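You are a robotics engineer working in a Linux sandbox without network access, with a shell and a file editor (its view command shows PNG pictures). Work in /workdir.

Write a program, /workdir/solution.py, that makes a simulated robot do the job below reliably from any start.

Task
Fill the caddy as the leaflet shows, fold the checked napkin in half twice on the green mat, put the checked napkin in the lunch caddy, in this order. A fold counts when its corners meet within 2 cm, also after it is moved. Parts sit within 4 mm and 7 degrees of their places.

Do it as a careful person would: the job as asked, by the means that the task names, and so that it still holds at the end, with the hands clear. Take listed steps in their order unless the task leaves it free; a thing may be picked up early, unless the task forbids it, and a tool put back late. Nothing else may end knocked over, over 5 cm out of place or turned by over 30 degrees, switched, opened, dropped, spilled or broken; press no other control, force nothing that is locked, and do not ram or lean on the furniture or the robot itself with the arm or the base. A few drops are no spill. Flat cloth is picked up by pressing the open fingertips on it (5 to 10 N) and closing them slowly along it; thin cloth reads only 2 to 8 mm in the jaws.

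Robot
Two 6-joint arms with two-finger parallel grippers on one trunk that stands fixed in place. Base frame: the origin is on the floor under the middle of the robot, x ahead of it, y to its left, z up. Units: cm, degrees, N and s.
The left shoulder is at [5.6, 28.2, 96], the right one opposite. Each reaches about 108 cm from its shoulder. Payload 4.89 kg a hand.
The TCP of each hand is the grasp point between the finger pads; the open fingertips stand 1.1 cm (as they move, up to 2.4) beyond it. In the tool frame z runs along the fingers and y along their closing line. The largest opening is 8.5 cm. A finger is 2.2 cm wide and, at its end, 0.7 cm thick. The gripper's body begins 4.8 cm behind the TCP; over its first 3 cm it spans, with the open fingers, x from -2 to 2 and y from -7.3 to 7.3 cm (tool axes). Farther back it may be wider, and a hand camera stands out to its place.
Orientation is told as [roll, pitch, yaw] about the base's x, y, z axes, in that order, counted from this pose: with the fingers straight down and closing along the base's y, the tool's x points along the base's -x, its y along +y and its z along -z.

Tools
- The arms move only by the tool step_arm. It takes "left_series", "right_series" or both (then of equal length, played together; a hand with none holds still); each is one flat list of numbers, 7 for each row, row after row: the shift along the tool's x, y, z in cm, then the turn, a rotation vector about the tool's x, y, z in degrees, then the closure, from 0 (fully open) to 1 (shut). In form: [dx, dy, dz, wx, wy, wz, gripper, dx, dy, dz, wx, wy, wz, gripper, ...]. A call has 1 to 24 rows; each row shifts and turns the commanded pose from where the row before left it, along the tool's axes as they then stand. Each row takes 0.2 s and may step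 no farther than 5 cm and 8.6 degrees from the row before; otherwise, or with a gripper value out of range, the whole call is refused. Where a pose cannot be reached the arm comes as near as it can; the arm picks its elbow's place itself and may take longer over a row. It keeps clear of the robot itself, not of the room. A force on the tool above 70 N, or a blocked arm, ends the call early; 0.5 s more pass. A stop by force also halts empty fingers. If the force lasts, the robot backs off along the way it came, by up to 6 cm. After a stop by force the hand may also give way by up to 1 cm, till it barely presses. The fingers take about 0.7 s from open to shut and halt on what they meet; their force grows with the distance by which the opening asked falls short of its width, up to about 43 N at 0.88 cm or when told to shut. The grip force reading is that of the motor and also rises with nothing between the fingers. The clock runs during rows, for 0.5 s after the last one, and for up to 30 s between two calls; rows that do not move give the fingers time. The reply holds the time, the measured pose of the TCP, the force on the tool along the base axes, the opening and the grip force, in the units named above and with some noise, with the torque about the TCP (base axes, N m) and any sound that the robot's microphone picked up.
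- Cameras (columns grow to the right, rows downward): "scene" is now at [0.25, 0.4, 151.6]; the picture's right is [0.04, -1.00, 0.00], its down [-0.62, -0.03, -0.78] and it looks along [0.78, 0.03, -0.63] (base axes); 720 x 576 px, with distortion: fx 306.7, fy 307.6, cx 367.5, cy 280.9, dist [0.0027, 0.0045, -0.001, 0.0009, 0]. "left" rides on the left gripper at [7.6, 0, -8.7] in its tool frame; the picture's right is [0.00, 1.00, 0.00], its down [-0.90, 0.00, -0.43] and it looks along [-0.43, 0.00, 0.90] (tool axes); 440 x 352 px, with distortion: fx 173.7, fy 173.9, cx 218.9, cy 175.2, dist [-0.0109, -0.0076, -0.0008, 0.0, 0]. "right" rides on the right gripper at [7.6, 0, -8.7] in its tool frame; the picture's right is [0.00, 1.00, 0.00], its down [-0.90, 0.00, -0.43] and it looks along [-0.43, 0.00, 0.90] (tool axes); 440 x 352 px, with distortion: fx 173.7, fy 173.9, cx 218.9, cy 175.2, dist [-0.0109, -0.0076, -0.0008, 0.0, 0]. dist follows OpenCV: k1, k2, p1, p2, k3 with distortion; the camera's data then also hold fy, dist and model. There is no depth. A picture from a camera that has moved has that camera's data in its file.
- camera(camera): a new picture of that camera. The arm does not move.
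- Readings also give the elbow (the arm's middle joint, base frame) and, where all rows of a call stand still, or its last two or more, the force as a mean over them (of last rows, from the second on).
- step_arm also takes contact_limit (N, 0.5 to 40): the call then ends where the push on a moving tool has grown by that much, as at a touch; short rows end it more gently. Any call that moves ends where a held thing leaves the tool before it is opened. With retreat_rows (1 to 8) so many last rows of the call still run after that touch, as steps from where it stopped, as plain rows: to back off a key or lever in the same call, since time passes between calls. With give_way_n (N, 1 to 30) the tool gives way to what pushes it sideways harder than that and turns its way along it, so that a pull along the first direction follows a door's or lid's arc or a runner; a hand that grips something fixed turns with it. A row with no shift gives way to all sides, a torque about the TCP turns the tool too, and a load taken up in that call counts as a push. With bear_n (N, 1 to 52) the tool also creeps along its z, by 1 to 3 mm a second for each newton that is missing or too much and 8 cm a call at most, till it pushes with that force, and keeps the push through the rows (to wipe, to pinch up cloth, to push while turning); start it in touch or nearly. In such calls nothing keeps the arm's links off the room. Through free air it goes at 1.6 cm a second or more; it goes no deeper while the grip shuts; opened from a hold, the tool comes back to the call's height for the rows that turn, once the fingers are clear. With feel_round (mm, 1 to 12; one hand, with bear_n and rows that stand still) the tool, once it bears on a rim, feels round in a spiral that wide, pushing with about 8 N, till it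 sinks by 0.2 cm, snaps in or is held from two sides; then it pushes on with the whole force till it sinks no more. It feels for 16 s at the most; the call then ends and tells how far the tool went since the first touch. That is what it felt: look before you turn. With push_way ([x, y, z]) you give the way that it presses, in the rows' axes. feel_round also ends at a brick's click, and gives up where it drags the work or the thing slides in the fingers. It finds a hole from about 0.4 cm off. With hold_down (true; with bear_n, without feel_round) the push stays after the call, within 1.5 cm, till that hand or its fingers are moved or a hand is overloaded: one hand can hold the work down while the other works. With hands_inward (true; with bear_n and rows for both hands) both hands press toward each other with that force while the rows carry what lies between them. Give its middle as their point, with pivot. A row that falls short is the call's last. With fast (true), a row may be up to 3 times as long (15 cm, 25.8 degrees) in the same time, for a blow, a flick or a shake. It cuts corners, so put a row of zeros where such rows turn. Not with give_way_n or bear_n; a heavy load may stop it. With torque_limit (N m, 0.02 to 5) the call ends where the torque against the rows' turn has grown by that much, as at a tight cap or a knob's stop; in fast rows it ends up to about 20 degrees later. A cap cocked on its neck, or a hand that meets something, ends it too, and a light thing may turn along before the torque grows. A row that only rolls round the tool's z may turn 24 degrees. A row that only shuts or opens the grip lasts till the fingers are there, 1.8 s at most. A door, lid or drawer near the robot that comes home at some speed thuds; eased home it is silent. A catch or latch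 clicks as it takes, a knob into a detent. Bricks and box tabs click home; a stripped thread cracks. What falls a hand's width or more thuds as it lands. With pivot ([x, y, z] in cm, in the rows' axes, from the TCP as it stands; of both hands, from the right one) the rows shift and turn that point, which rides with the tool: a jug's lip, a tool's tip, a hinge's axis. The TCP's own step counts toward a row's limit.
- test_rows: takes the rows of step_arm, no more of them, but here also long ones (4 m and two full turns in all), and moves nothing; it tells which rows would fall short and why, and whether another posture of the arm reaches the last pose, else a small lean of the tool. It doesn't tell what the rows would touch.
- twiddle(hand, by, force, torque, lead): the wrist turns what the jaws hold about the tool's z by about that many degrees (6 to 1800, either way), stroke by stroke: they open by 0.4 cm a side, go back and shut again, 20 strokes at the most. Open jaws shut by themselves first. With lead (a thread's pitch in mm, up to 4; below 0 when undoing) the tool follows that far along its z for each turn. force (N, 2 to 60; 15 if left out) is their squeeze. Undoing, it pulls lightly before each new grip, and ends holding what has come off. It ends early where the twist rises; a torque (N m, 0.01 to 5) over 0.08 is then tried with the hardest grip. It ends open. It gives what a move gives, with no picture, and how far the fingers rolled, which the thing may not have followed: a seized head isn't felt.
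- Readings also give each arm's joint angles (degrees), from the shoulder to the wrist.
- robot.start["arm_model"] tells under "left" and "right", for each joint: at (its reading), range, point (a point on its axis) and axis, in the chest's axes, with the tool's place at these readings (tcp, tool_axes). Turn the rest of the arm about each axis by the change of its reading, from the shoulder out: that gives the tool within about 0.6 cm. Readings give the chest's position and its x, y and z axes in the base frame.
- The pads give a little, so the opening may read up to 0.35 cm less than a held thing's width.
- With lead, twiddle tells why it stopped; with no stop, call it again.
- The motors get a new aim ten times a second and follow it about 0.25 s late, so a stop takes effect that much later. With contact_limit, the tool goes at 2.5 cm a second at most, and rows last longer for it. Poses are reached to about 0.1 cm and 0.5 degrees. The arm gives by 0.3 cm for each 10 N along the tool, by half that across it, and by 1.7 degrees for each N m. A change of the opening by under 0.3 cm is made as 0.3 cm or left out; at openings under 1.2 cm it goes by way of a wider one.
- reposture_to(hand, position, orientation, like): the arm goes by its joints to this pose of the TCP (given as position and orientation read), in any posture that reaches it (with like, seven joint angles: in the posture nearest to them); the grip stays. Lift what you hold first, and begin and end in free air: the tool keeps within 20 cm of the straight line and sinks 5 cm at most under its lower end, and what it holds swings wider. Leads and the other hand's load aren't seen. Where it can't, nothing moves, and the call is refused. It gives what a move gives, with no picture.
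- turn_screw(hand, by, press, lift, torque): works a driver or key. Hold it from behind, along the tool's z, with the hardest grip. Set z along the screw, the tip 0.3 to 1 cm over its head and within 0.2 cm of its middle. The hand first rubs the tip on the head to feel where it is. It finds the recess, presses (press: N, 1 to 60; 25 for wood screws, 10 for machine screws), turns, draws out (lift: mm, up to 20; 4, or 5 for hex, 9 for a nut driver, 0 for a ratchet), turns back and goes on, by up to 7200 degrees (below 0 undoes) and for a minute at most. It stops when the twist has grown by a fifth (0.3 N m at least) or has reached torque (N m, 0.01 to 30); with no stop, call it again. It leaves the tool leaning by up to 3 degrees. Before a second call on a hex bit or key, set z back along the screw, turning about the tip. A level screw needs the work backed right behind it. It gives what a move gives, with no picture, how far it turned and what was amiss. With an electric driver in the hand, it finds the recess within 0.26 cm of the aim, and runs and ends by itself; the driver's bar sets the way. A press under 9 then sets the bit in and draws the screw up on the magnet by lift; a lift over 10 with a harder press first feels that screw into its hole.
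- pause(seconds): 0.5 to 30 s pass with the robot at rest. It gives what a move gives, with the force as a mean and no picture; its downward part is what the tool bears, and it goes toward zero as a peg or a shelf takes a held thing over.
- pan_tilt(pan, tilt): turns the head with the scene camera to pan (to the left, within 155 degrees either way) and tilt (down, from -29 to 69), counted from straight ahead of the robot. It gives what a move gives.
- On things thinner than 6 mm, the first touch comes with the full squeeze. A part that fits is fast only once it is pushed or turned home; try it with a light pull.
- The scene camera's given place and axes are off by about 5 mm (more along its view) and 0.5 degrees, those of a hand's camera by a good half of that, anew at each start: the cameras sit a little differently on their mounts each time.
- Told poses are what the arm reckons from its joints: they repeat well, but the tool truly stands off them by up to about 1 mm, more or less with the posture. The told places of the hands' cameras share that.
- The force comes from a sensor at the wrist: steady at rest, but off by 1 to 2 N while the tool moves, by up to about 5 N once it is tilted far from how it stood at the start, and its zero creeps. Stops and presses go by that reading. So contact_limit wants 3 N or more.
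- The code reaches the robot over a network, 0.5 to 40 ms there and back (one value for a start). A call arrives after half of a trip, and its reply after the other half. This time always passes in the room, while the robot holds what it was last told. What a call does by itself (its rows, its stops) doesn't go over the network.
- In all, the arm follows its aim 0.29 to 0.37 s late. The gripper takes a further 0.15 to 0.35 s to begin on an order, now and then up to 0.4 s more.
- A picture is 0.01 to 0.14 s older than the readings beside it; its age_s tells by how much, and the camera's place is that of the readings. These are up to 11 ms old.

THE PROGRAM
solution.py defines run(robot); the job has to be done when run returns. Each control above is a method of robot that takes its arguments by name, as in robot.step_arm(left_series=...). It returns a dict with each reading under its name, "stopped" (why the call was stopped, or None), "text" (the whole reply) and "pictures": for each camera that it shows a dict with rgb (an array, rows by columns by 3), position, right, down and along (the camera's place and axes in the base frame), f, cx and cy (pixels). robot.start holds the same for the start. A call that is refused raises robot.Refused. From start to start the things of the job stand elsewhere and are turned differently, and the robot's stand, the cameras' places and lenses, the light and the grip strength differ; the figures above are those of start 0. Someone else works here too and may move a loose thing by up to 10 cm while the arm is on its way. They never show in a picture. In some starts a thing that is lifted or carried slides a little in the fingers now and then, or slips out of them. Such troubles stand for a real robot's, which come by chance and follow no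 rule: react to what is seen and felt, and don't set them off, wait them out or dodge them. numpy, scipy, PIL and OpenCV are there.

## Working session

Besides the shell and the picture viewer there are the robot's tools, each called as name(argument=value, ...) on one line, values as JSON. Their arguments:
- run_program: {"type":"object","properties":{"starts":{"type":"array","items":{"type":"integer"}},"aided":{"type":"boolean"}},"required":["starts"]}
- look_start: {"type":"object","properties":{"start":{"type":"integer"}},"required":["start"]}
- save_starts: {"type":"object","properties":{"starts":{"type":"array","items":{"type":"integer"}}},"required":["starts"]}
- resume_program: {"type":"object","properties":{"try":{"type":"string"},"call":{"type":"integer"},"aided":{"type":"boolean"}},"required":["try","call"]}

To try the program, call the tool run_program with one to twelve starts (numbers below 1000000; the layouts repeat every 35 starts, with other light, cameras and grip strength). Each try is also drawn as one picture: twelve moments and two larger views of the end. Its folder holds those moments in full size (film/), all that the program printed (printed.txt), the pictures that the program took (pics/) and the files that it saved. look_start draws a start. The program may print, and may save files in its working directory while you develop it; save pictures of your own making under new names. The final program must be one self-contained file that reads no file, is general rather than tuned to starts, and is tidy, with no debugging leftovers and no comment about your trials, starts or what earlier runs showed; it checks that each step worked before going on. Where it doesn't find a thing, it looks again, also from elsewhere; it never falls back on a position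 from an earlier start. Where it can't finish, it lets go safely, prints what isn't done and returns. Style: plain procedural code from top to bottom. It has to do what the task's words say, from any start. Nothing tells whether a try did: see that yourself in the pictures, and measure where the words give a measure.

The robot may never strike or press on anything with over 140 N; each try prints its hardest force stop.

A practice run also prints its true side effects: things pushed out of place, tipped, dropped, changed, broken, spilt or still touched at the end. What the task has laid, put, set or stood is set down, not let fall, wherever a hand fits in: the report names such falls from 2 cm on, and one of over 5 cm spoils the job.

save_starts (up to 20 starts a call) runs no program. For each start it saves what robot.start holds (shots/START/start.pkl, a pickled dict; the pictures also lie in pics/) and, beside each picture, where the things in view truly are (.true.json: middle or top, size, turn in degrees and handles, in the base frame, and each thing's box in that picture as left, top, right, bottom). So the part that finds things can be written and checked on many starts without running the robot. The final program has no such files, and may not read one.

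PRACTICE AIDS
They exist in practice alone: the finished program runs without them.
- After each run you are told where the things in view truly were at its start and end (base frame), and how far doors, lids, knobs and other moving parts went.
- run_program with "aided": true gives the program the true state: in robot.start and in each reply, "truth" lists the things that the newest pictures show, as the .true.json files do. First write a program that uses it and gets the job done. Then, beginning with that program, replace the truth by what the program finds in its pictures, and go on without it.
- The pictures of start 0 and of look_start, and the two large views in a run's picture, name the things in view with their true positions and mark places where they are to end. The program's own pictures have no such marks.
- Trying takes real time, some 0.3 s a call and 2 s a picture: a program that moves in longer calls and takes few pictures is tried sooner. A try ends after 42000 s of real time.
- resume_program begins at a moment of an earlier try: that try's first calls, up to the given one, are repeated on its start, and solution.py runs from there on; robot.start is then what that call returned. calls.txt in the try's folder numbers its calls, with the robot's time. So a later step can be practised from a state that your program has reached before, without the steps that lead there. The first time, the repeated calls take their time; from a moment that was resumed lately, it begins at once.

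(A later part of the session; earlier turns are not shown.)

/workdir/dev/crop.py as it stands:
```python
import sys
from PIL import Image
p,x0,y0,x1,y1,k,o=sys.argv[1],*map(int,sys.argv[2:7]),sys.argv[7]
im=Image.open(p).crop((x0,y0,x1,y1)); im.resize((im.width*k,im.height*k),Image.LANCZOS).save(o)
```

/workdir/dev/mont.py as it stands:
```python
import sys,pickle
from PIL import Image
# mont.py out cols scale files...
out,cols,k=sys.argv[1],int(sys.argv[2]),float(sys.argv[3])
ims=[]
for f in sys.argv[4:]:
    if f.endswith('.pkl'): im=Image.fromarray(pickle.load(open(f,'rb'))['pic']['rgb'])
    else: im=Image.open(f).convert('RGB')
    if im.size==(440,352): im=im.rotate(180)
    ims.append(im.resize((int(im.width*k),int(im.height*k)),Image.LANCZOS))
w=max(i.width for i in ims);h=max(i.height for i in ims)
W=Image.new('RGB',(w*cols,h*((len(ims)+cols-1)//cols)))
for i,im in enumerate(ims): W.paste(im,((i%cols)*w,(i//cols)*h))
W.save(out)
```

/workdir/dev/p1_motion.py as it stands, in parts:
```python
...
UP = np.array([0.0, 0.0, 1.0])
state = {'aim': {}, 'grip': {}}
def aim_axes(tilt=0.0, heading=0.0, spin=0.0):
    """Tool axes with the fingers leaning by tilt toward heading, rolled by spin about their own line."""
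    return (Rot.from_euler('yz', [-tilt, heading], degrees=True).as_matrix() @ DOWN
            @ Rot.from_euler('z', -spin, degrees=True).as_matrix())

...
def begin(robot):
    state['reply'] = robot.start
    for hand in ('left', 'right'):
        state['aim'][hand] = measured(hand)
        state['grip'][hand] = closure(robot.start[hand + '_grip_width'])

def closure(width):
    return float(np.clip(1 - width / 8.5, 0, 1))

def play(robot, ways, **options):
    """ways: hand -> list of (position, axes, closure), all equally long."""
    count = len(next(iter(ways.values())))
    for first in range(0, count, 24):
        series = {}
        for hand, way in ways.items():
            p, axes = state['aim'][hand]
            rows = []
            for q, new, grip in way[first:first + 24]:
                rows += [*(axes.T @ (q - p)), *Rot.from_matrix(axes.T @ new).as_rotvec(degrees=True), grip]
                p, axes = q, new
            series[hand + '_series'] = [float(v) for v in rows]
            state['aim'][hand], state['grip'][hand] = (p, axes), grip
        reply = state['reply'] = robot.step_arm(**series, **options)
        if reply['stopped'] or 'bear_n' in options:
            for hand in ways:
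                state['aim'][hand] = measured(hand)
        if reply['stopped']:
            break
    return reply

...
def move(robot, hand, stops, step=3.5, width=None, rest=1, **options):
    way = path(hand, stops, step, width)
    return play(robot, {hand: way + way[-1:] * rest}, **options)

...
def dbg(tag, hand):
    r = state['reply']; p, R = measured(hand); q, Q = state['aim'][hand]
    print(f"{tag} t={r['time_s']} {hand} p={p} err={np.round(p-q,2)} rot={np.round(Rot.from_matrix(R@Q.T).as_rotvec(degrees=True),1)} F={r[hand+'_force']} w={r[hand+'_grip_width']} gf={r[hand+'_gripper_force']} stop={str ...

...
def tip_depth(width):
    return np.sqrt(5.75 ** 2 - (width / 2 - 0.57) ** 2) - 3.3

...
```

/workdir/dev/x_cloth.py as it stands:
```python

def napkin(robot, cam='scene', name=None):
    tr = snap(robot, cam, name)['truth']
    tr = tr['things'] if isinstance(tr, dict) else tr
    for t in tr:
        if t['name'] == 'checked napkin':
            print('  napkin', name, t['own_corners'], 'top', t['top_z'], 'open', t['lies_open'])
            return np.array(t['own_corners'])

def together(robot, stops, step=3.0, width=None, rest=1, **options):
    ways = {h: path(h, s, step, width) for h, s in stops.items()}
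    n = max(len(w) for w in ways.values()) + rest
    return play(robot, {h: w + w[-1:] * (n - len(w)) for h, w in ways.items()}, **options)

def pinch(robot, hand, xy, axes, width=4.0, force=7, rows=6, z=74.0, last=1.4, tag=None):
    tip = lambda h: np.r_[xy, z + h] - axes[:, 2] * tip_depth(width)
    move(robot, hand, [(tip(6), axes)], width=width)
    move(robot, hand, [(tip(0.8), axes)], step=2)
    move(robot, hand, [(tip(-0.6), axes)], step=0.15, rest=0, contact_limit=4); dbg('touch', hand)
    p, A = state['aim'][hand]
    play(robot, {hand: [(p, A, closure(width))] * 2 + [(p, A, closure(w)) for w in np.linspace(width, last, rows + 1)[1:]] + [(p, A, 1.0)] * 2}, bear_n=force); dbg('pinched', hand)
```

resume_program(try="runs/006_start0", call=130, aided=true)

```text
start 0: the program ran to its end; ended at 222 s after 15 calls; force stops 0; side effects: none; picture: runs/008_start0/film.png
truly, at the start (base frame, cm): salt shaker middle [66.1, 3.3, 77.3], turned -88.0 degrees; pepper shaker middle [88.8, 4.0, 77.3], turned -79.0 degrees; dill shaker middle [79.5, 11.4, 77.3], turned -102.0 degrees; match safe middle [69.6, -37.5, 77.8], turned -98.0 degrees; oil bottle middle [78.8, -32.0, 78.8], turned -109.0 degrees; enamel cup middle [69.9, 12.7, 76.5], turned -92.0 degrees; enamel cup middle [75.6, 3.9, 76.5], turned -85.0 degrees; enamel cup middle [70.4, -30.5, 76.5], turned -74.0 degrees; enamel cup middle [80.6, -39.9, 76.5], turned -93.0 degrees; checked napkin middle [92.0, 28.9, 74.0], its own corners [[77.0, 43.8, 74.2], [77.0, 14.0, 74.0], [107.0, 13.9, 74.0], [107.0, 44.0, 74.0]], 100% lying open; green mat top [102.5, -1.5, 74.0], turned -90.0 degrees; lunch caddy top [74.2, -13.0, 74.6], turned -90.0 degrees; lunch caddy middle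 [80.5, -13.0, 76.0], turned -90.0 degrees; wing nut middle [94.0, 47.0, 76.9], turned -10.0 degrees
truly, at the end (base frame, cm): salt shaker middle [88.5, -4.9, 77.9], turned -118.0 degrees; pepper shaker middle [88.4, -10.2, 77.9], turned -89.0 degrees; dill shaker middle [88.5, -15.6, 77.9], turned -102.0 degrees; match safe middle [88.5, -21.0, 78.4], turned -98.0 degrees; oil bottle middle [94.5, -20.3, 79.4], turned -108.0 degrees; enamel cup middle [94.5, -5.5, 77.1], turned -91.0 degrees; enamel cup middle [94.4, -5.5, 81.2], turned -130.0 degrees; enamel cup middle [94.4, -12.9, 81.2], turned -83.0 degrees; enamel cup middle [94.5, -12.9, 77.1], turned -98.0 degrees; checked napkin middle [77.2, 26.3, 74.1], its own corners [[60.5, 38.3, 75.6], [64.1, 10.4, 74.0], [93.9, 13.4, 74.0], [89.8, 43.1, 74.0]], 98% lying open; green mat top [102.5, -1.5, 74.0], turned -90.0 degrees; lunch caddy top [74.2, -13.0, 74.6], turned -90.0 degrees; lunch caddy middle [80.5, -13.0, 76.0], turned -90.0 degrees; wing nut middle [94.0, 47.0, 76.9], turned -10.0 degrees; crank handle middle [99.0, 46.9, 77.5], turned 180.0 degrees; nylon washer middle [94.0, 52.0, 76.9], turned 180.0 degrees
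touch t=205.6 left p=[78.57 28.97 76.21] err=[0. 0. 0.] rot=[0. 0. 0.] F=[-0.3, -0.4, 1.3] w=5.04 gf=0.5 stop=stopped in row 9 (left hand): the force on the tool changed 
pinched t=209.9 left p=[78.63 28.96 76.52] err=[0. 0. 0.] rot=[0. 0. 0.] F=[0.9, 0.3, 7.4] w=0.11 gf=42.5 stop=None
  napkin a1 [[74.3, 42.4, 74.0], [74.9, 14.9, 74.0], [104.9, 14.2, 74.0], [104.2, 44.2, 74.0]] top 75.6 open 0.96
lift t=211.4 left p=[78.46 28.94 79.18] err=[-0.17 -0.02 -0.34] rot=[-0.2  0.6 -0.3] F=[-0.2, 0.2, -0.6] w=0.11 gf=42.8 stop=None
  napkin a3 [[74.0, 42.7, 75.4], [74.4, 15.2, 74.0], [104.4, 14.2, 74.0], [103.8, 44.2, 74.0]] top 77.2 open 0.96
drag t=215.2 left p=[66.5  25.02 79.28] err=[-0.13  0.06 -0.24] rot=[-0.2  0.5 -0.3] F=[0.2, 0.1, 0.0] w=0.11 gf=42.9 stop=None
  napkin a4 [[60.3, 38.1, 75.6], [63.9, 11.0, 74.0], [93.7, 13.4, 74.0], [89.6, 43.1, 74.0]] top 77.2 open 0.95
  napkin a5 [[60.3, 38.1, 75.6], [63.9, 11.0, 74.0], [93.7, 13.4, 74.0], [89.6, 43.1, 74.0]] top 77.2 open 0.95
  napkin a6 [[60.5, 38.3, 75.6], [64.1, 10.4, 74.0], [93.9, 13.4, 74.0], [89.8, 43.1, 74.0]] top 75.6 open 0.98
```

```bash
cd /workdir; R=$(ls -d runs/* | tail -1); python3 dev/mont.py dev/b.png 3 1.2 $R/a*.pkl
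```

```text
(no output)
```

View /workdir/dev/b.png

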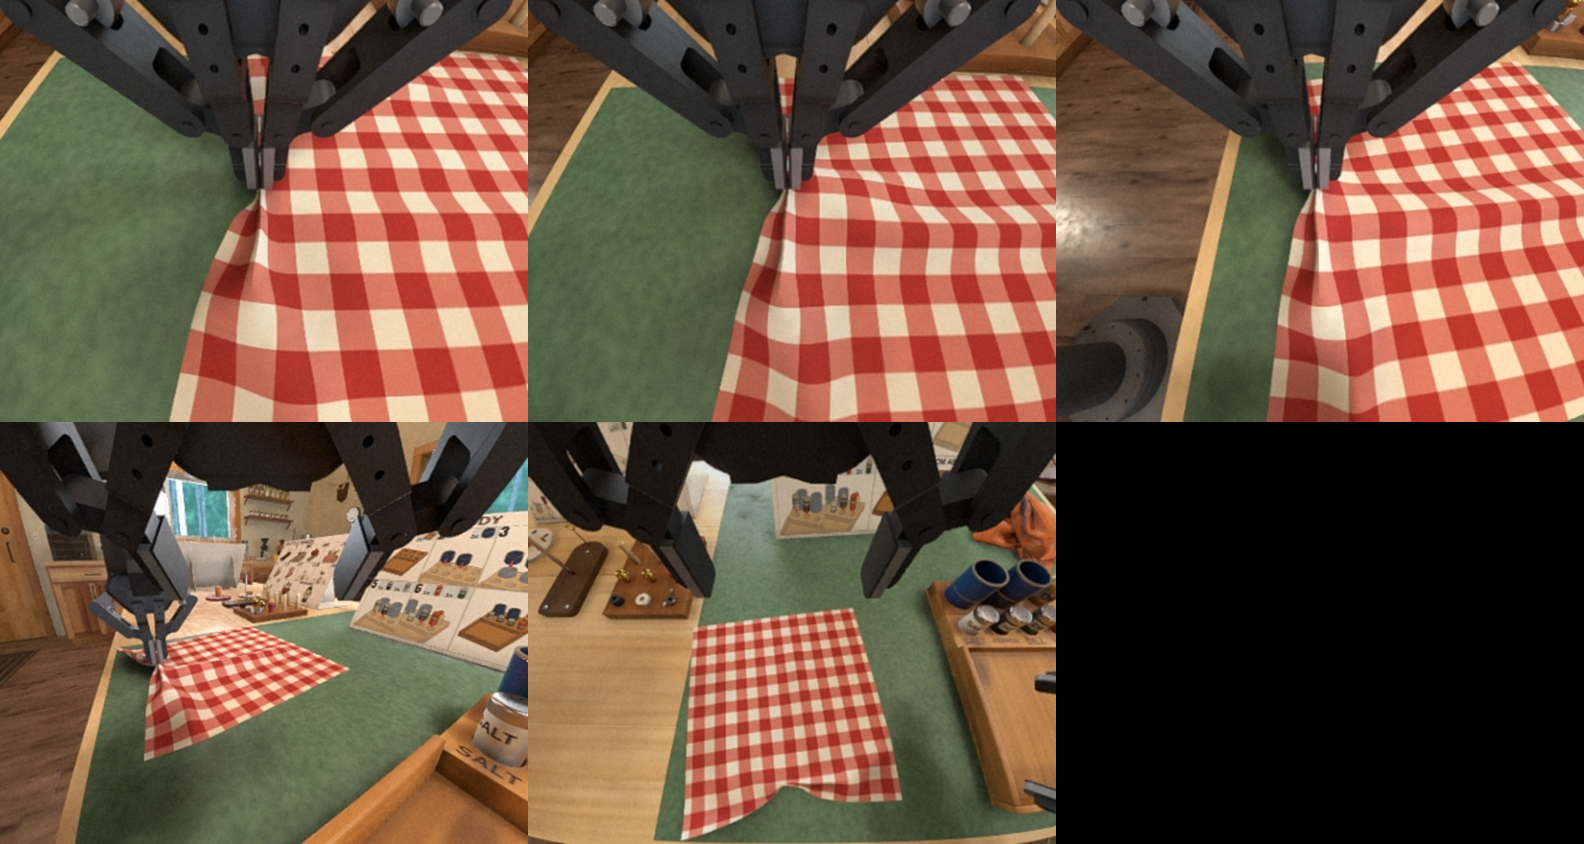

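```bash
cd /workdir; cat >> dev/x_cloth.py <<'E'

def touch(robot, hand, xy, axes, width, z=74.0):
    tip = lambda h: np.r_[xy, z + h] - axes[:, 2] * tip_depth(width)
    move(robot, hand, [(tip(6), axes), (tip(0.8), axes)], width=width, step=3)
    move(robot, hand, [(tip(-0.6), axes)], step=0.15, rest=0, contact_limit=4); dbg('touch', hand)

def gather(robot, hands, width, force=7, rows=6, last=1.4):
    ways = {}
    for h in hands:
        p, A = state['aim'][h]
        ways[h] = [(p, A, closure(width))] * 2 + [(p, A, closure(w)) for w in np.linspace(width, last, rows + 1)[1:]] + [(p, A, 1.0)] * 2
    play(robot, ways, bear_n=force)
    for h in hands: dbg('pinched', h)
E
cat > dev/x_run.py <<'E'

def run(robot):
    begin(robot)
    A = aim_axes()
    touch(robot, 'left', [79.5, 29], A, 8.5)
    p = state['aim']['left'][0]
    move(robot, 'left', [(p + [-6, -3.5, 0], A), (p + [-14, -8, 0], A)], step=1, bear_n=5); dbg('drag', 'left')
    p = state['aim']['left'][0]
    move(robot, 'left', [(p + [0, 0, 8], A), ([80, 22, 100], A)])
    c = napkin(robot, 'left', 'a0')
    ml, mr = (c[0] + c[3])[:2] / 2, (c[1] + c[2])[:2] / 2
    u = (ml - mr) / np.linalg.norm(ml - mr)
    hd = np.degrees(np.arctan2(u[1], u[0]))
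    L, R = aim_axes(0, hd - 180), aim_axes(0, hd)
    together(robot, {'left': [(np.r_[ml, 92], L)], 'right': [(np.r_[mr, 92], R)]}, width=6)
    touch(robot, 'left', ml - 1.8 * u, L, 6)
    touch(robot, 'right', mr + 1.8 * u, R, 6)
    gather(robot, ['left'], 6); gather(robot, ['right'], 6)
    napkin(robot, 'left', 'a1'); napkin(robot, 'right', 'a2')
    pl, pr = state['aim']['left'][0], state['aim']['right'][0]
    together(robot, {'left': [(pl + [0, 0, 16], L)], 'right': [(pr + [0, 0, 16], R)]}, step=1.5); dbg('up', 'left'); dbg('up', 'right')
    napkin(robot, 'left', 'a3'); napkin(robot, 'scene', 'b4')
E
cat dev/p1_motion.py dev/x_cloth.py dev/x_run.py > solution.py
```

```text
(no output)
```

resume_program(try="runs/006_start0", call=130, aided=true)

```text
start 0: the program ran to its end; ended at 233 s after 17 calls; force stops 0; side effects: lc napkin is still touched; picture: runs/009_start0/film.png
truly, at the start (base frame, cm): salt shaker middle [66.1, 3.3, 77.3], turned -88.0 degrees; pepper shaker middle [88.8, 4.0, 77.3], turned -79.0 degrees; dill shaker middle [79.5, 11.4, 77.3], turned -102.0 degrees; match safe middle [69.6, -37.5, 77.8], turned -98.0 degrees; oil bottle middle [78.8, -32.0, 78.8], turned -109.0 degrees; enamel cup middle [69.9, 12.7, 76.5], turned -92.0 degrees; enamel cup middle [75.6, 3.9, 76.5], turned -85.0 degrees; enamel cup middle [70.4, -30.5, 76.5], turned -74.0 degrees; enamel cup middle [80.6, -39.9, 76.5], turned -93.0 degrees; checked napkin middle [92.0, 28.9, 74.0], its own corners [[77.0, 43.8, 74.2], [77.0, 14.0, 74.0], [107.0, 13.9, 74.0], [107.0, 44.0, 74.0]], 100% lying open; green mat top [102.5, -1.5, 74.0], turned -90.0 degrees; lunch caddy top [74.2, -13.0, 74.6], turned -90.0 degrees; lunch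 caddy middle [80.5, -13.0, 76.0], turned -90.0 degrees; wing nut middle [94.0, 47.0, 76.9], turned -10.0 degrees
truly, at the end (base frame, cm): salt shaker middle [88.5, -4.9, 77.9], turned -118.0 degrees; pepper shaker middle [88.4, -10.2, 77.9], turned -89.0 degrees; dill shaker middle [88.5, -15.6, 77.9], turned -102.0 degrees; match safe middle [88.5, -21.0, 78.4], turned -98.0 degrees; oil bottle middle [94.5, -20.3, 79.4], turned -108.0 degrees; enamel cup middle [94.5, -5.5, 77.1], turned -91.0 degrees; enamel cup middle [94.4, -5.5, 81.2], turned -130.0 degrees; enamel cup middle [94.4, -12.9, 81.2], turned -83.0 degrees; enamel cup middle [94.5, -12.9, 77.1], turned -98.0 degrees; checked napkin middle [77.7, 21.0, 84.5], its own corners [[76.9, 35.9, 78.0], [77.5, 6.3, 78.2], [78.2, 5.8, 77.5], [78.7, 35.7, 77.0]], 12% lying open; green mat top [102.5, -1.5, 74.0], turned -90.0 degrees; lunch caddy top [74.2, -13.0, 74.6], turned -90.0 degrees; wing nut middle [94.0, 47.0, 76.9], turned -10.0 degrees; lunch caddy middle [80.5, -13.0, 76.0], turned -90.0 degrees; nylon washer middle [94.0, 52.0, 76.9], turned 180.0 degrees; crank handle middle [99.0, 46.9, 77.5], turned 180.0 degrees
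touch t=201.3 left p=[79.54 28.96 75.21] err=[0. 0. 0.] rot=[0. 0. 0.] F=[0.0, 0.1, 0.5] w=8.51 gf=0.2 stop=stopped in row 8 (left hand): the force on the tool changed 
drag t=205.6 left p=[65.6  20.95 75.19] err=[0. 0. 0.] rot=[0. 0. 0.] F=[1.5, 0.3, 4.0] w=8.51 gf=0.3 stop=None
  napkin a0 [[63.0, 35.8, 74.2], [63.1, 6.0, 74.0], [93.1, 6.0, 74.0], [93.0, 36.0, 74.0]] top 74.4 open 1.0
touch t=215.8 left p=[77.82 34.14 76.02] err=[0. 0. 0.] rot=[0. 0. 0.] F=[-0.1, 0.2, 0.6] w=6.05 gf=0.5 stop=stopped in row 6 (left hand): the force on the tool changed 
touch t=220.2 right p=[78.    7.87 75.96] err=[0. 0. 0.] rot=[0. 0. 0.] F=[-0.2, 0.2, 0.9] w=5.99 gf=0.3 stop=stopped in row 9 (right hand): the force on the tool changed
pinched t=225.1 left p=[77.9  34.15 76.52] err=[0. 0. 0.] rot=[0. 0. 0.] F=[-1.4, -0.7, 7.1] w=0.17 gf=42.9 stop=None
pinched t=229.3 right p=[78.05  7.88 76.47] err=[0. 0. 0.] rot=[0. 0. 0.] F=[0.0, -0.3, 7.5] w=0.17 gf=43.2 stop=None
  napkin a1 [[66.3, 36.1, 74.2], [66.6, 6.1, 74.0], [89.9, 6.1, 74.0], [89.9, 36.1, 74.0]] top 75.8 open 0.82
  napkin a2 [[66.3, 36.1, 74.2], [66.6, 6.1, 74.0], [89.9, 6.1, 74.0], [89.9, 36.1, 74.0]] top 75.8 open 0.82
up t=232.5 left p=[77.89 34.13 92.12] err=[-0.01 -0.02 -0.4 ] rot=[ 0.1  0.4 -0.1] F=[0.1, -0.2, -0.5] w=0.17 gf=42.4 stop=None
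up t=232.5 right p=[78.02  7.82 91.95] err=[-0.03 -0.06 -0.52] rot=[-0.2  0.3  0.1] F=[0.1, 0.1, -1.2] w=0.17 gf=42.3 stop=None
  napkin a3 [[76.9, 35.9, 78.0], [77.6, 6.3, 78.2], [78.2, 5.8, 77.5], [78.8, 35.7, 77.0]] top 91.1 open 0.12
  napkin b4 [[76.9, 35.9, 78.0], [77.5, 6.3, 78.2], [78.2, 5.8, 77.5], [78.7, 35.7, 77.0]] top 91.1 open 0.12
```

```bash
cd /workdir; R=$(ls -d runs/* | tail -1); python3 dev/crop.py $(ls $R/pics/*scene.png | tail -1) 200 180 420 356 2 dev/c.png; python3 -c "
from PIL import Image; Image.open('dev/c.png').rotate(180).save('dev/c.png')"; python3 dev/mont.py dev/b.png 3 1.2 $R/a*.pkl dev/c.png
```

```text
(no output)
```

View /workdir/dev/b.png

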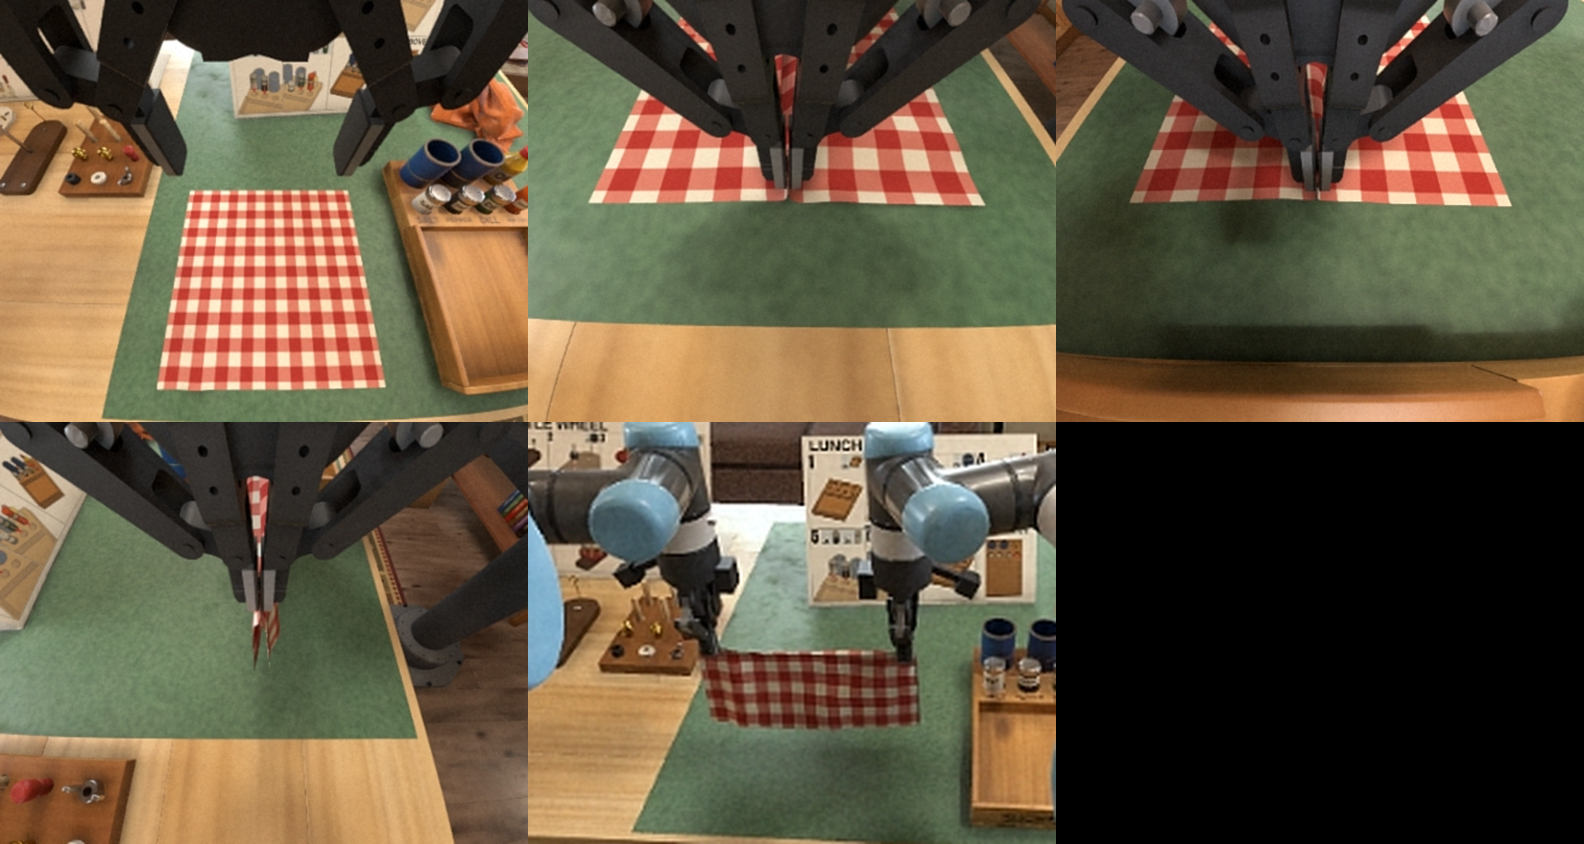

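```bash
cd /workdir; tail -4 runs/009_start0/calls.txt; cat >> dev/x_cloth.py <<'E'

def lay(robot, tips, way, hang, lean=40, extra=3.0, z=74.0, low=1.2, n=16):
    """tips: hand -> (x, y) where the fingertips end."""
    way = np.r_[way, 0.0]
    axis = np.cross(way, UP)
    ways = {}
    for h, xy in tips.items():
        A = state['aim'][h][1]
        stops = []
        for t in np.linspace(0, 1, n + 1):
            B = Rot.from_rotvec(axis * np.radians(-lean * t)).as_matrix() @ A
            tip = np.r_[xy, z + low] - way * (hang + extra) * (1 - t) + UP * (hang + 0.7 - low) * (1 - t)
            stops.append((tip - B[:, 2] * 2.4, B))
        ways[h] = stops
    together(robot, {h: s[:1] for h, s in ways.items()}, step=1.5, rest=3)
    together(robot, {h: s[1:] for h, s in ways.items()}, step=1.5, rest=1)
    for h in tips: dbg('laid', h)

def let_go(robot, hands, way):
    way = np.r_[way, 0.0]
    play(robot, {h: [(*state['aim'][h], closure(1.6))] * 2 for h in hands})
    together(robot, {h: [(state['aim'][h][0] + way * 2.5 + UP * 1.0, None), (state['aim'][h][0] + way * 4 + UP * 8, None)] for h in hands}, step=1.2)
E
cat > dev/x_run.py <<'E'

def run(robot):
    begin(robot)
    state['grip'] = {'left': 1.0, 'right': 1.0}
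    pl, pr = state['aim']['left'][0], state['aim']['right'][0]
    lay(robot, {'left': [69, pl[1]], 'right': [69, pr[1]]}, [-1, 0], 12.6)
    napkin(robot, 'left', 'a0')
    let_go(robot, ['left', 'right'], [-1, 0])
    together(robot, {'left': [([78, 21, 92], aim_axes())], 'right': [([70, -10, 92], aim_axes(40, 75))]}, width=6)
    c = napkin(robot, 'left', 'a1'); napkin(robot, 'right', 'a2')
    m = c.mean(0)[:2] - [7, 0]
    touch(robot, 'left', m, aim_axes(), 6)
    gather(robot, ['left'], 6)
    napkin(robot, 'left', 'a3')
    pl = state['aim']['left'][0]
    move(robot, 'left', [(pl + [0, 0, 16], None)], step=1.5); dbg('up', 'left')
    napkin(robot, 'left', 'a4'); napkin(robot, 'right', 'a5')
E
cat dev/p1_motion.py dev/x_cloth.py dev/x_run.py > solution.py
```

```text
144 229.4 s camera
145 232.5 s step_arm
146 232.5 s camera
147 232.6 s camera
```

resume_program(try="runs/009_start0", call=145, aided=true)

```text
start 0: the program ran to its end; ended at 258 s after 15 calls; force stops 0; side effects: lc napkin is still touched; picture: runs/010_start0/film.png
truly, at the start (base frame, cm): salt shaker middle [66.1, 3.3, 77.3], turned -88.0 degrees; pepper shaker middle [88.8, 4.0, 77.3], turned -79.0 degrees; dill shaker middle [79.5, 11.4, 77.3], turned -102.0 degrees; match safe middle [69.6, -37.5, 77.8], turned -98.0 degrees; oil bottle middle [78.8, -32.0, 78.8], turned -109.0 degrees; enamel cup middle [69.9, 12.7, 76.5], turned -92.0 degrees; enamel cup middle [75.6, 3.9, 76.5], turned -85.0 degrees; enamel cup middle [70.4, -30.5, 76.5], turned -74.0 degrees; enamel cup middle [80.6, -39.9, 76.5], turned -93.0 degrees; checked napkin middle [92.0, 28.9, 74.0], its own corners [[77.0, 43.8, 74.2], [77.0, 14.0, 74.0], [107.0, 13.9, 74.0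], [107.0, 44.0, 74.0]], 100% lying open; green mat top [102.5, -1.5, 74.0], turned -90.0 degrees; lunch caddy top [74.2, -13.0, 74.6], turned -90.0 degrees; lunch caddy middle [80.5, -13.0, 76.0], turned -90.0 degrees; wing nut middle [94.0, 47.0, 76.9], turned -10.0 degrees
truly, at the end (base frame, cm): salt shaker middle [88.5, -4.9, 77.9], turned -118.0 degrees; pepper shaker middle [88.4, -10.2, 77.9], turned -89.0 degrees; dill shaker middle [88.5, -15.6, 77.9], turned -102.0 degrees; match safe middle [88.5, -21.0, 78.4], turned -98.0 degrees; oil bottle middle [94.5, -20.3, 79.4], turned -108.0 degrees; enamel cup middle [94.5, -5.5, 77.1], turned -91.0 degrees; enamel cup middle [94.4, -5.5, 81.2], turned -130.0 degrees; enamel cup middle [94.4, -12.9, 81.2], turned -83.0 degrees; enamel cup middle [94.5, -12.9, 77.1], turned -98.0 degrees; checked napkin middle [69.8, 20.2, 84.9], its own corners [[74.4, 21.1, 76.1], [75.3, 18.0, 77.9], [76.3, 17.4, 77.6], [76.7, 21.1, 77.2]], 10% lying open; green mat top [102.5, -1.5, 74.0], turned -90.0 degrees; lunch caddy top [74.2, -13.0, 74.6], turned -90.0 degrees; lunch caddy middle [80.5, -13.0, 76.0], turned -90.0 degrees; wing nut middle [94.0, 47.0, 76.9], turned -10.0 degrees; crank handle middle [99.0, 46.9, 77.5], turned 180.0 degrees; nylon washer middle [94.0, 52.0, 76.9], turned 180.0 degrees
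laid t=238.0 left p=[64.78 34.08 77.98] err=[-2.69 -0.06  0.93] rot=[-0.  -0.4 -0.1] F=[0.4, -0.6, -0.8] w=0.17 gf=42.9 stop=None
laid t=238.0 right p=[64.39  7.89 77.92] err=[-3.08  0.05  0.87] rot=[ 0.2 -0.3 -0.2] F=[0.6, -1.4, -1.8] w=0.17 gf=42.6 stop=None
  napkin a0 [[76.8, 36.0, 74.0], [76.3, 6.1, 74.0], [77.9, 5.6, 74.0], [78.8, 35.6, 74.0]] top 77.2 open 0.49
  napkin a1 [[76.8, 36.0, 74.0], [76.3, 6.1, 74.0], [77.4, 5.7, 74.0], [78.3, 35.7, 74.0]] top 75.8 open 0.5
  napkin a2 [[76.8, 36.0, 74.0], [76.3, 6.1, 74.0], [77.4, 5.7, 74.0], [78.3, 35.7, 74.0]] top 75.8 open 0.5
touch t=250.7 left p=[67.55 20.87 76.23] err=[-2.65 -0.    0.92] rot=[-0.  -0.2 -0.2] F=[-0.1, -0.1, -0.1] w=5.99 gf=0.1 stop=None
pinched t=255.2 left p=[67.59 20.81 76.55] err=[0. 0. 0.] rot=[0. 0. 0.] F=[1.1, 0.0, 6.4] w=0.2 gf=43.0 stop=None
  napkin a3 [[76.0, 33.6, 74.0], [75.7, 8.6, 74.0], [76.9, 8.1, 74.0], [77.6, 33.3, 74.0]] top 77.1 open 0.41
up t=258.3 left p=[67.56 20.85 92.18] err=[-0.03  0.04 -0.37] rot=[-0.1  0.2 -0. ] F=[0.0, -0.2, -0.8] w=0.2 gf=42.9 stop=None
  napkin a4 [[74.4, 21.2, 76.1], [75.3, 18.0, 77.9], [76.3, 17.4, 77.6], [76.7, 21.2, 77.2]] top 92.5 open 0.1
  napkin a5 [[74.4, 21.1, 76.1], [75.3, 18.0, 77.9], [76.3, 17.4, 77.6], [76.7, 21.2, 77.2]] top 92.5 open 0.1
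```

```bash
cd /workdir; R=$(ls -d runs/* | tail -1); python3 dev/mont.py dev/b.png 3 1.2 $R/a*.pkl
```

```text
(no output)
```

View /workdir/dev/b.png

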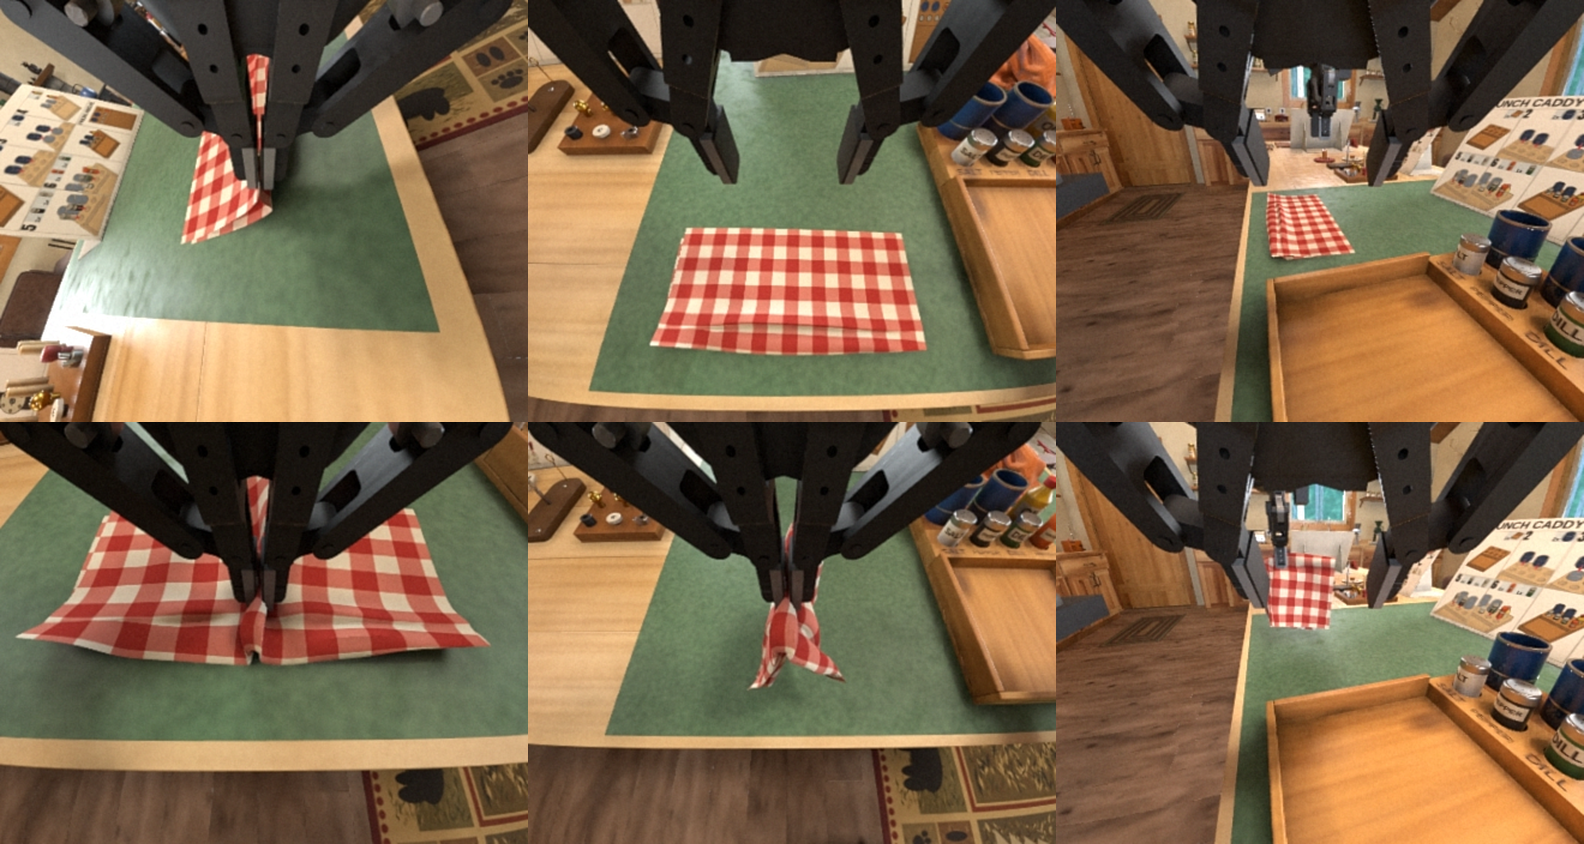

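```bash
cd /workdir; python3 - <<'E'
s=open('dev/p1_motion.py').read()
s=s.replace("""        if reply['stopped']:
            break""","""        if not reply['text'].startswith('time_s') and not reply['stopped']: print('TEXT', reply['text'][:300].split('time_s')[0])
        if reply['stopped']:
            break""")
open('dev/p1_motion.py','w').write(s)
s=open('dev/x_cloth.py').read()
s=s.replace("lean=40, extra","lean=40, lean0=0, extra").replace("np.radians(-lean * t)","np.radians(-lean0 - (lean - lean0) * t)")
s=s.replace("""print('  napkin', name, t['own_corners'], 'top', t['top_z'], 'open', t['lies_open'])""",
"""c = np.array(t['own_corners']); d = lambda i, j: round(float(np.linalg.norm(c[i] - c[j])), 1)
            print('  napkin', name, t['own_corners'], 'top', t['top_z'], 'open', t['lies_open'], 'pairs', d(0, 3), d(1, 2), 'all', max(d(i, j) for i in range(4) for j in range(4)))""")
open('dev/x_cloth.py','w').write(s)
E
cat > dev/x_run.py <<'E'

def run(robot):
    begin(robot)
    W1, W2, W3 = 4.5, 5.0, 4.5
    A = aim_axes()
    touch(robot, 'left', [79.5, 29], A, 8.5)
    p = state['aim']['left'][0]
    move(robot, 'left', [(p + [-6, -3.5, 0], A), (p + [-14, -8, 0], A)], step=1.5, bear_n=5)
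    p = state['aim']['left'][0]
    move(robot, 'left', [(p + [0, 0, 8], A), ([80, 22, 100], A)])
    c = napkin(robot, 'left', 'a0')
    ml, mr = (c[0] + c[3])[:2] / 2, (c[1] + c[2])[:2] / 2
    u = (ml - mr) / np.linalg.norm(ml - mr)
    hd = np.degrees(np.arctan2(u[1], u[0]))
    L, R = aim_axes(0, hd - 180), aim_axes(0, hd)
    together(robot, {'left': [(np.r_[ml, 92], L)], 'right': [(np.r_[mr, 88], R)]}, width=W1)
    touch(robot, 'left', ml - 1.8 * u, L, W1)
    touch(robot, 'right', mr + 1.8 * u, R, W1)
    gather(robot, ['left'], W1, rows=5); gather(robot, ['right'], W1, rows=5)
    napkin(robot, 'left', 'a1')
    pl, pr = state['aim']['left'][0], state['aim']['right'][0]
    together(robot, {'left': [(pl + [0, 0, 15], L)], 'right': [(pr + [0, 0, 15], R)]}, step=1.5)
    napkin(robot, 'left', 'a2')
    lay(robot, {'left': [67, pl[1]], 'right': [67, pr[1]]}, [-1, 0], 13.2, lean0=15)
    napkin(robot, 'left', 'a3')
    let_go(robot, ['left', 'right'], [-1, 0])
    together(robot, {'left': [([78, 21, 92], aim_axes())], 'right': [([70, -12, 92], aim_axes(40, 75))]}, width=6)
    c = napkin(robot, 'left', 'a4')
    m = c.mean(0)[:2] - [7, 0]
    touch(robot, 'left', m, aim_axes(), W2)
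    gather(robot, ['left'], W2, rows=5)
    napkin(robot, 'left', 'a5')
    pl = state['aim']['left'][0]
    move(robot, 'left', [(pl + [0, 0, 15], None)], step=1.5)
    napkin(robot, 'left', 'a6')
    lay(robot, {'left': [pl[0], 12]}, [0, -1], 13.2)
    napkin(robot, 'left', 'a7')
    let_go(robot, ['left'], [0, -1])
    move(robot, 'left', [([78, 18, 90], aim_axes())], width=6)
    c = napkin(robot, 'left', 'a8')
    move(robot, 'left', [([74, 40, 90], aim_axes(40, -70))], width=8.5)
    m = c.mean(0)[:2] + [-7, -14 + 1.0]
    touch(robot, 'right', m, aim_axes(), W3)
    gather(robot, ['right'], W3, rows=5)
    napkin(robot, 'right', 'a9')
    pr = state['aim']['right'][0]
    move(robot, 'right', [(pr + [0, 0, 19], None), ([74, -3, pr[2] + 19], None)], step=1.5)
    napkin(robot, 'right', 'b0')
    lay(robot, {'right': [74, -18]}, [0, -1], 13.2, z=74.6, lean=20, extra=0)
    play(robot, {'right': [(*state['aim']['right'], closure(1.8))] * 2})
    p = state['aim']['right'][0]
    move(robot, 'right', [(p + [0, -1, 2], None), (p + [0, -1, 8], None), ([80, -13, 93], aim_axes())], step=2)
    napkin(robot, 'right', 'b1')
E
cat dev/p1_motion.py dev/x_cloth.py dev/x_run.py > solution.py
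```

```text
(no output)
```

resume_program(try="runs/006_start0", call=130, aided=true)

```text
start 0: the program ran to its end; ended at 295 s after 47 calls; force stops 0; side effects: none; picture: runs/011_start0/film.png
truly, at the start (base frame, cm): salt shaker middle [66.1, 3.3, 77.3], turned -88.0 degrees; pepper shaker middle [88.8, 4.0, 77.3], turned -79.0 degrees; dill shaker middle [79.5, 11.4, 77.3], turned -102.0 degrees; match safe middle [69.6, -37.5, 77.8], turned -98.0 degrees; oil bottle middle [78.8, -32.0, 78.8], turned -109.0 degrees; enamel cup middle [69.9, 12.7, 76.5], turned -92.0 degrees; enamel cup middle [75.6, 3.9, 76.5], turned -85.0 degrees; enamel cup middle [70.4, -30.5, 76.5], turned -74.0 degrees; enamel cup middle [80.6, -39.9, 76.5], turned -93.0 degrees; checked napkin middle [92.0, 28.9, 74.0], its own corners [[77.0, 43.8, 74.2], [77.0, 14.0, 74.0], [107.0, 13.9, 74.0], [107.0, 44.0, 74.0]], 100% lying open; green mat top [102.5, -1.5, 74.0], turned -90.0 degrees; lunch caddy top [74.2, -13.0, 74.6], turned -90.0 degrees; lunch caddy middle [80.5, -13.0, 76.0], turned -90.0 degrees; wing nut middle [94.0, 47.0, 76.9], turned -10.0 degrees
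truly, at the end (base frame, cm): salt shaker middle [88.5, -4.9, 77.9], turned -118.0 degrees; pepper shaker middle [88.4, -10.2, 77.9], turned -89.0 degrees; dill shaker middle [88.5, -15.6, 77.9], turned -102.0 degrees; match safe middle [88.5, -21.0, 78.4], turned -98.0 degrees; oil bottle middle [94.5, -20.3, 79.4], turned -108.0 degrees; enamel cup middle [94.5, -5.5, 77.1], turned -91.0 degrees; enamel cup middle [94.4, -5.5, 81.2], turned -130.0 degrees; enamel cup middle [94.4, -12.9, 81.2], turned -83.0 degrees; enamel cup middle [94.5, -12.9, 77.1], turned -98.0 degrees; checked napkin middle [72.5, 15.0, 75.0], its own corners [[78.4, 22.4, 74.0], [77.4, 19.1, 74.0], [79.5, 15.8, 74.0], [79.0, 21.9, 74.9]], 22% lying open; green mat top [102.5, -1.5, 74.0], turned -90.0 degrees; lunch caddy top [74.2, -13.0, 74.6], turned -90.0 degrees; lunch caddy middle [80.5, -13.0, 76.0], turned -90.0 degrees; wing nut middle [94.0, 47.0, 76.9], turned -10.0 degrees; nylon washer middle [94.0, 52.0, 76.9], turned 180.0 degrees; crank handle middle [99.0, 46.9, 77.5], turned 180.0 degrees
], [90.6, 36.1, 74.0]] top 75.5 open 0.87 pairs 25.2 25.0 all 39.2
  napkin a2 [[78.1, 35.9, 76.1], [77.3, 6.3, 76.0], [78.6, 6.3, 76.1], [78.4, 36.0, 76.3]] top 90.1 open 0.1 pairs 0.4 1.3 all 29.7
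laid t=237.5 left p=[65.38 34.12 76.77] err=[-0.08 -0.05 -0.27] rot=[ 0.1  0.6 -0. ] F=[0.8, -0.9, -1.4] w=0.17 gf=42.3 stop=None
laid t=237.5 right p=[65.43  7.8  76.67] err=[-0.03 -0.1  -0.37] rot=[-0.6  0.6 -0.1] F=[0.6, -1.6, -1.4] w=0.11 gf=42.0 stop=None
  napkin a3 [[79.2, 36.1, 74.0], [79.4, 6.1, 74.0], [79.5, 6.0, 74.1], [79.4, 36.0, 74.0]] top 75.9 open 0.47 pairs 0.2 0.2 all 30.1
  napkin a4 [[79.1, 36.3, 74.0], [79.3, 6.3, 74.0], [79.4, 6.1, 74.1], [79.3, 36.1, 74.0]] top 75.8 open 0.48 pairs 0.3 0.2 all 30.2
touch t=248.8 left p=[72.26 21.16 76.27] err=[0. 0. 0.] rot=[0. 0. 0.] F=[-0.5, 0.0, 0.5] w=5.01 gf=0.1 stop=stopped in row 5 (left hand): the force on the tool changed 
pinched t=252.2 left p=[72.33 21.13 76.58] err=[0. 0. 0.] rot=[0. 0. 0.] F=[0.7, -0.8, 8.1] w=0.17 gf=42.7 stop=None
  napkin a5 [[79.5, 33.6, 74.0], [80.5, 9.3, 74.0], [81.0, 9.6, 74.1], [79.6, 33.4, 74.0]] top 78.4 open 0.39 pairs 0.2 0.6 all 24.3
  napkin a6 [[78.3, 23.2, 75.7], [78.7, 19.9, 75.7], [80.4, 16.8, 78.2], [78.6, 23.1, 76.7]] top 91.4 open 0.11 pairs 1.0 4.3 all 7.2
laid t=261.6 left p=[72.27 10.4  76.64] err=[-0.07 -0.06 -0.4 ] rot=[ 0.3 -0.1  0.1] F=[0.1, -1.5, -2.2] w=0.17 gf=42.7 stop=None
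  napkin a7 [[78.0, 24.8, 74.0], [77.1, 21.5, 74.0], [78.8, 17.0, 74.0], [78.6, 24.1, 74.3]] top 76.7 open 0.22 pairs 1.0 4.8 all 7.8
  napkin a8 [[78.0, 24.8, 74.0], [77.1, 21.5, 74.0], [78.7, 17.0, 74.0], [78.5, 24.4, 74.4]] top 76.5 open 0.22 pairs 0.8 4.8 all 7.8
touch t=275.5 right p=[71.07  8.73 76.38] err=[0. 0. 0.] rot=[0. 0. 0.] F=[-0.1, 0.0, 1.0] w=4.51 gf=0.5 stop=stopped in row 5 (right hand): the force on the tool changed
pinched t=279.2 right p=[71.13  8.76 76.46] err=[0. 0. 0.] rot=[0. 0. 0.] F=[0.5, 1.5, 6.1] w=0.0 gf=34.4 stop=None
  napkin a9 [[78.4, 22.3, 74.0], [77.5, 19.1, 74.0], [79.5, 15.8, 74.0], [79.0, 21.8, 75.0]] top 76.5 open 0.22 pairs 1.3 3.9 all 6.6
  napkin b0 [[78.4, 22.4, 74.0], [77.4, 19.1, 74.0], [79.5, 15.8, 74.0], [79.0, 21.9, 74.9]] top 76.5 open 0.22 pairs 1.2 3.9 all 6.7
laid t=290.7 right p=[ 73.95 -18.87  77.85] err=[-0.05 -0.05 -0.21] rot=[-0.4  0.8  0.2] F=[-0.4, 0.0, -1.1] w=0.0 gf=34.8 stop=None
  napkin b1 [[78.4, 22.4, 74.0], [77.4, 19.1, 74.0], [79.5, 15.8, 74.0], [79.0, 21.9, 74.9]] top 76.5 open 0.22 pairs 1.2 3.9 all 6.7
```

```bash
cd /workdir; R=$(ls -d runs/* | tail -1); python3 dev/mont.py dev/b.png 4 1 $R/[ab]*.pkl
```

```text
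(no output)
```

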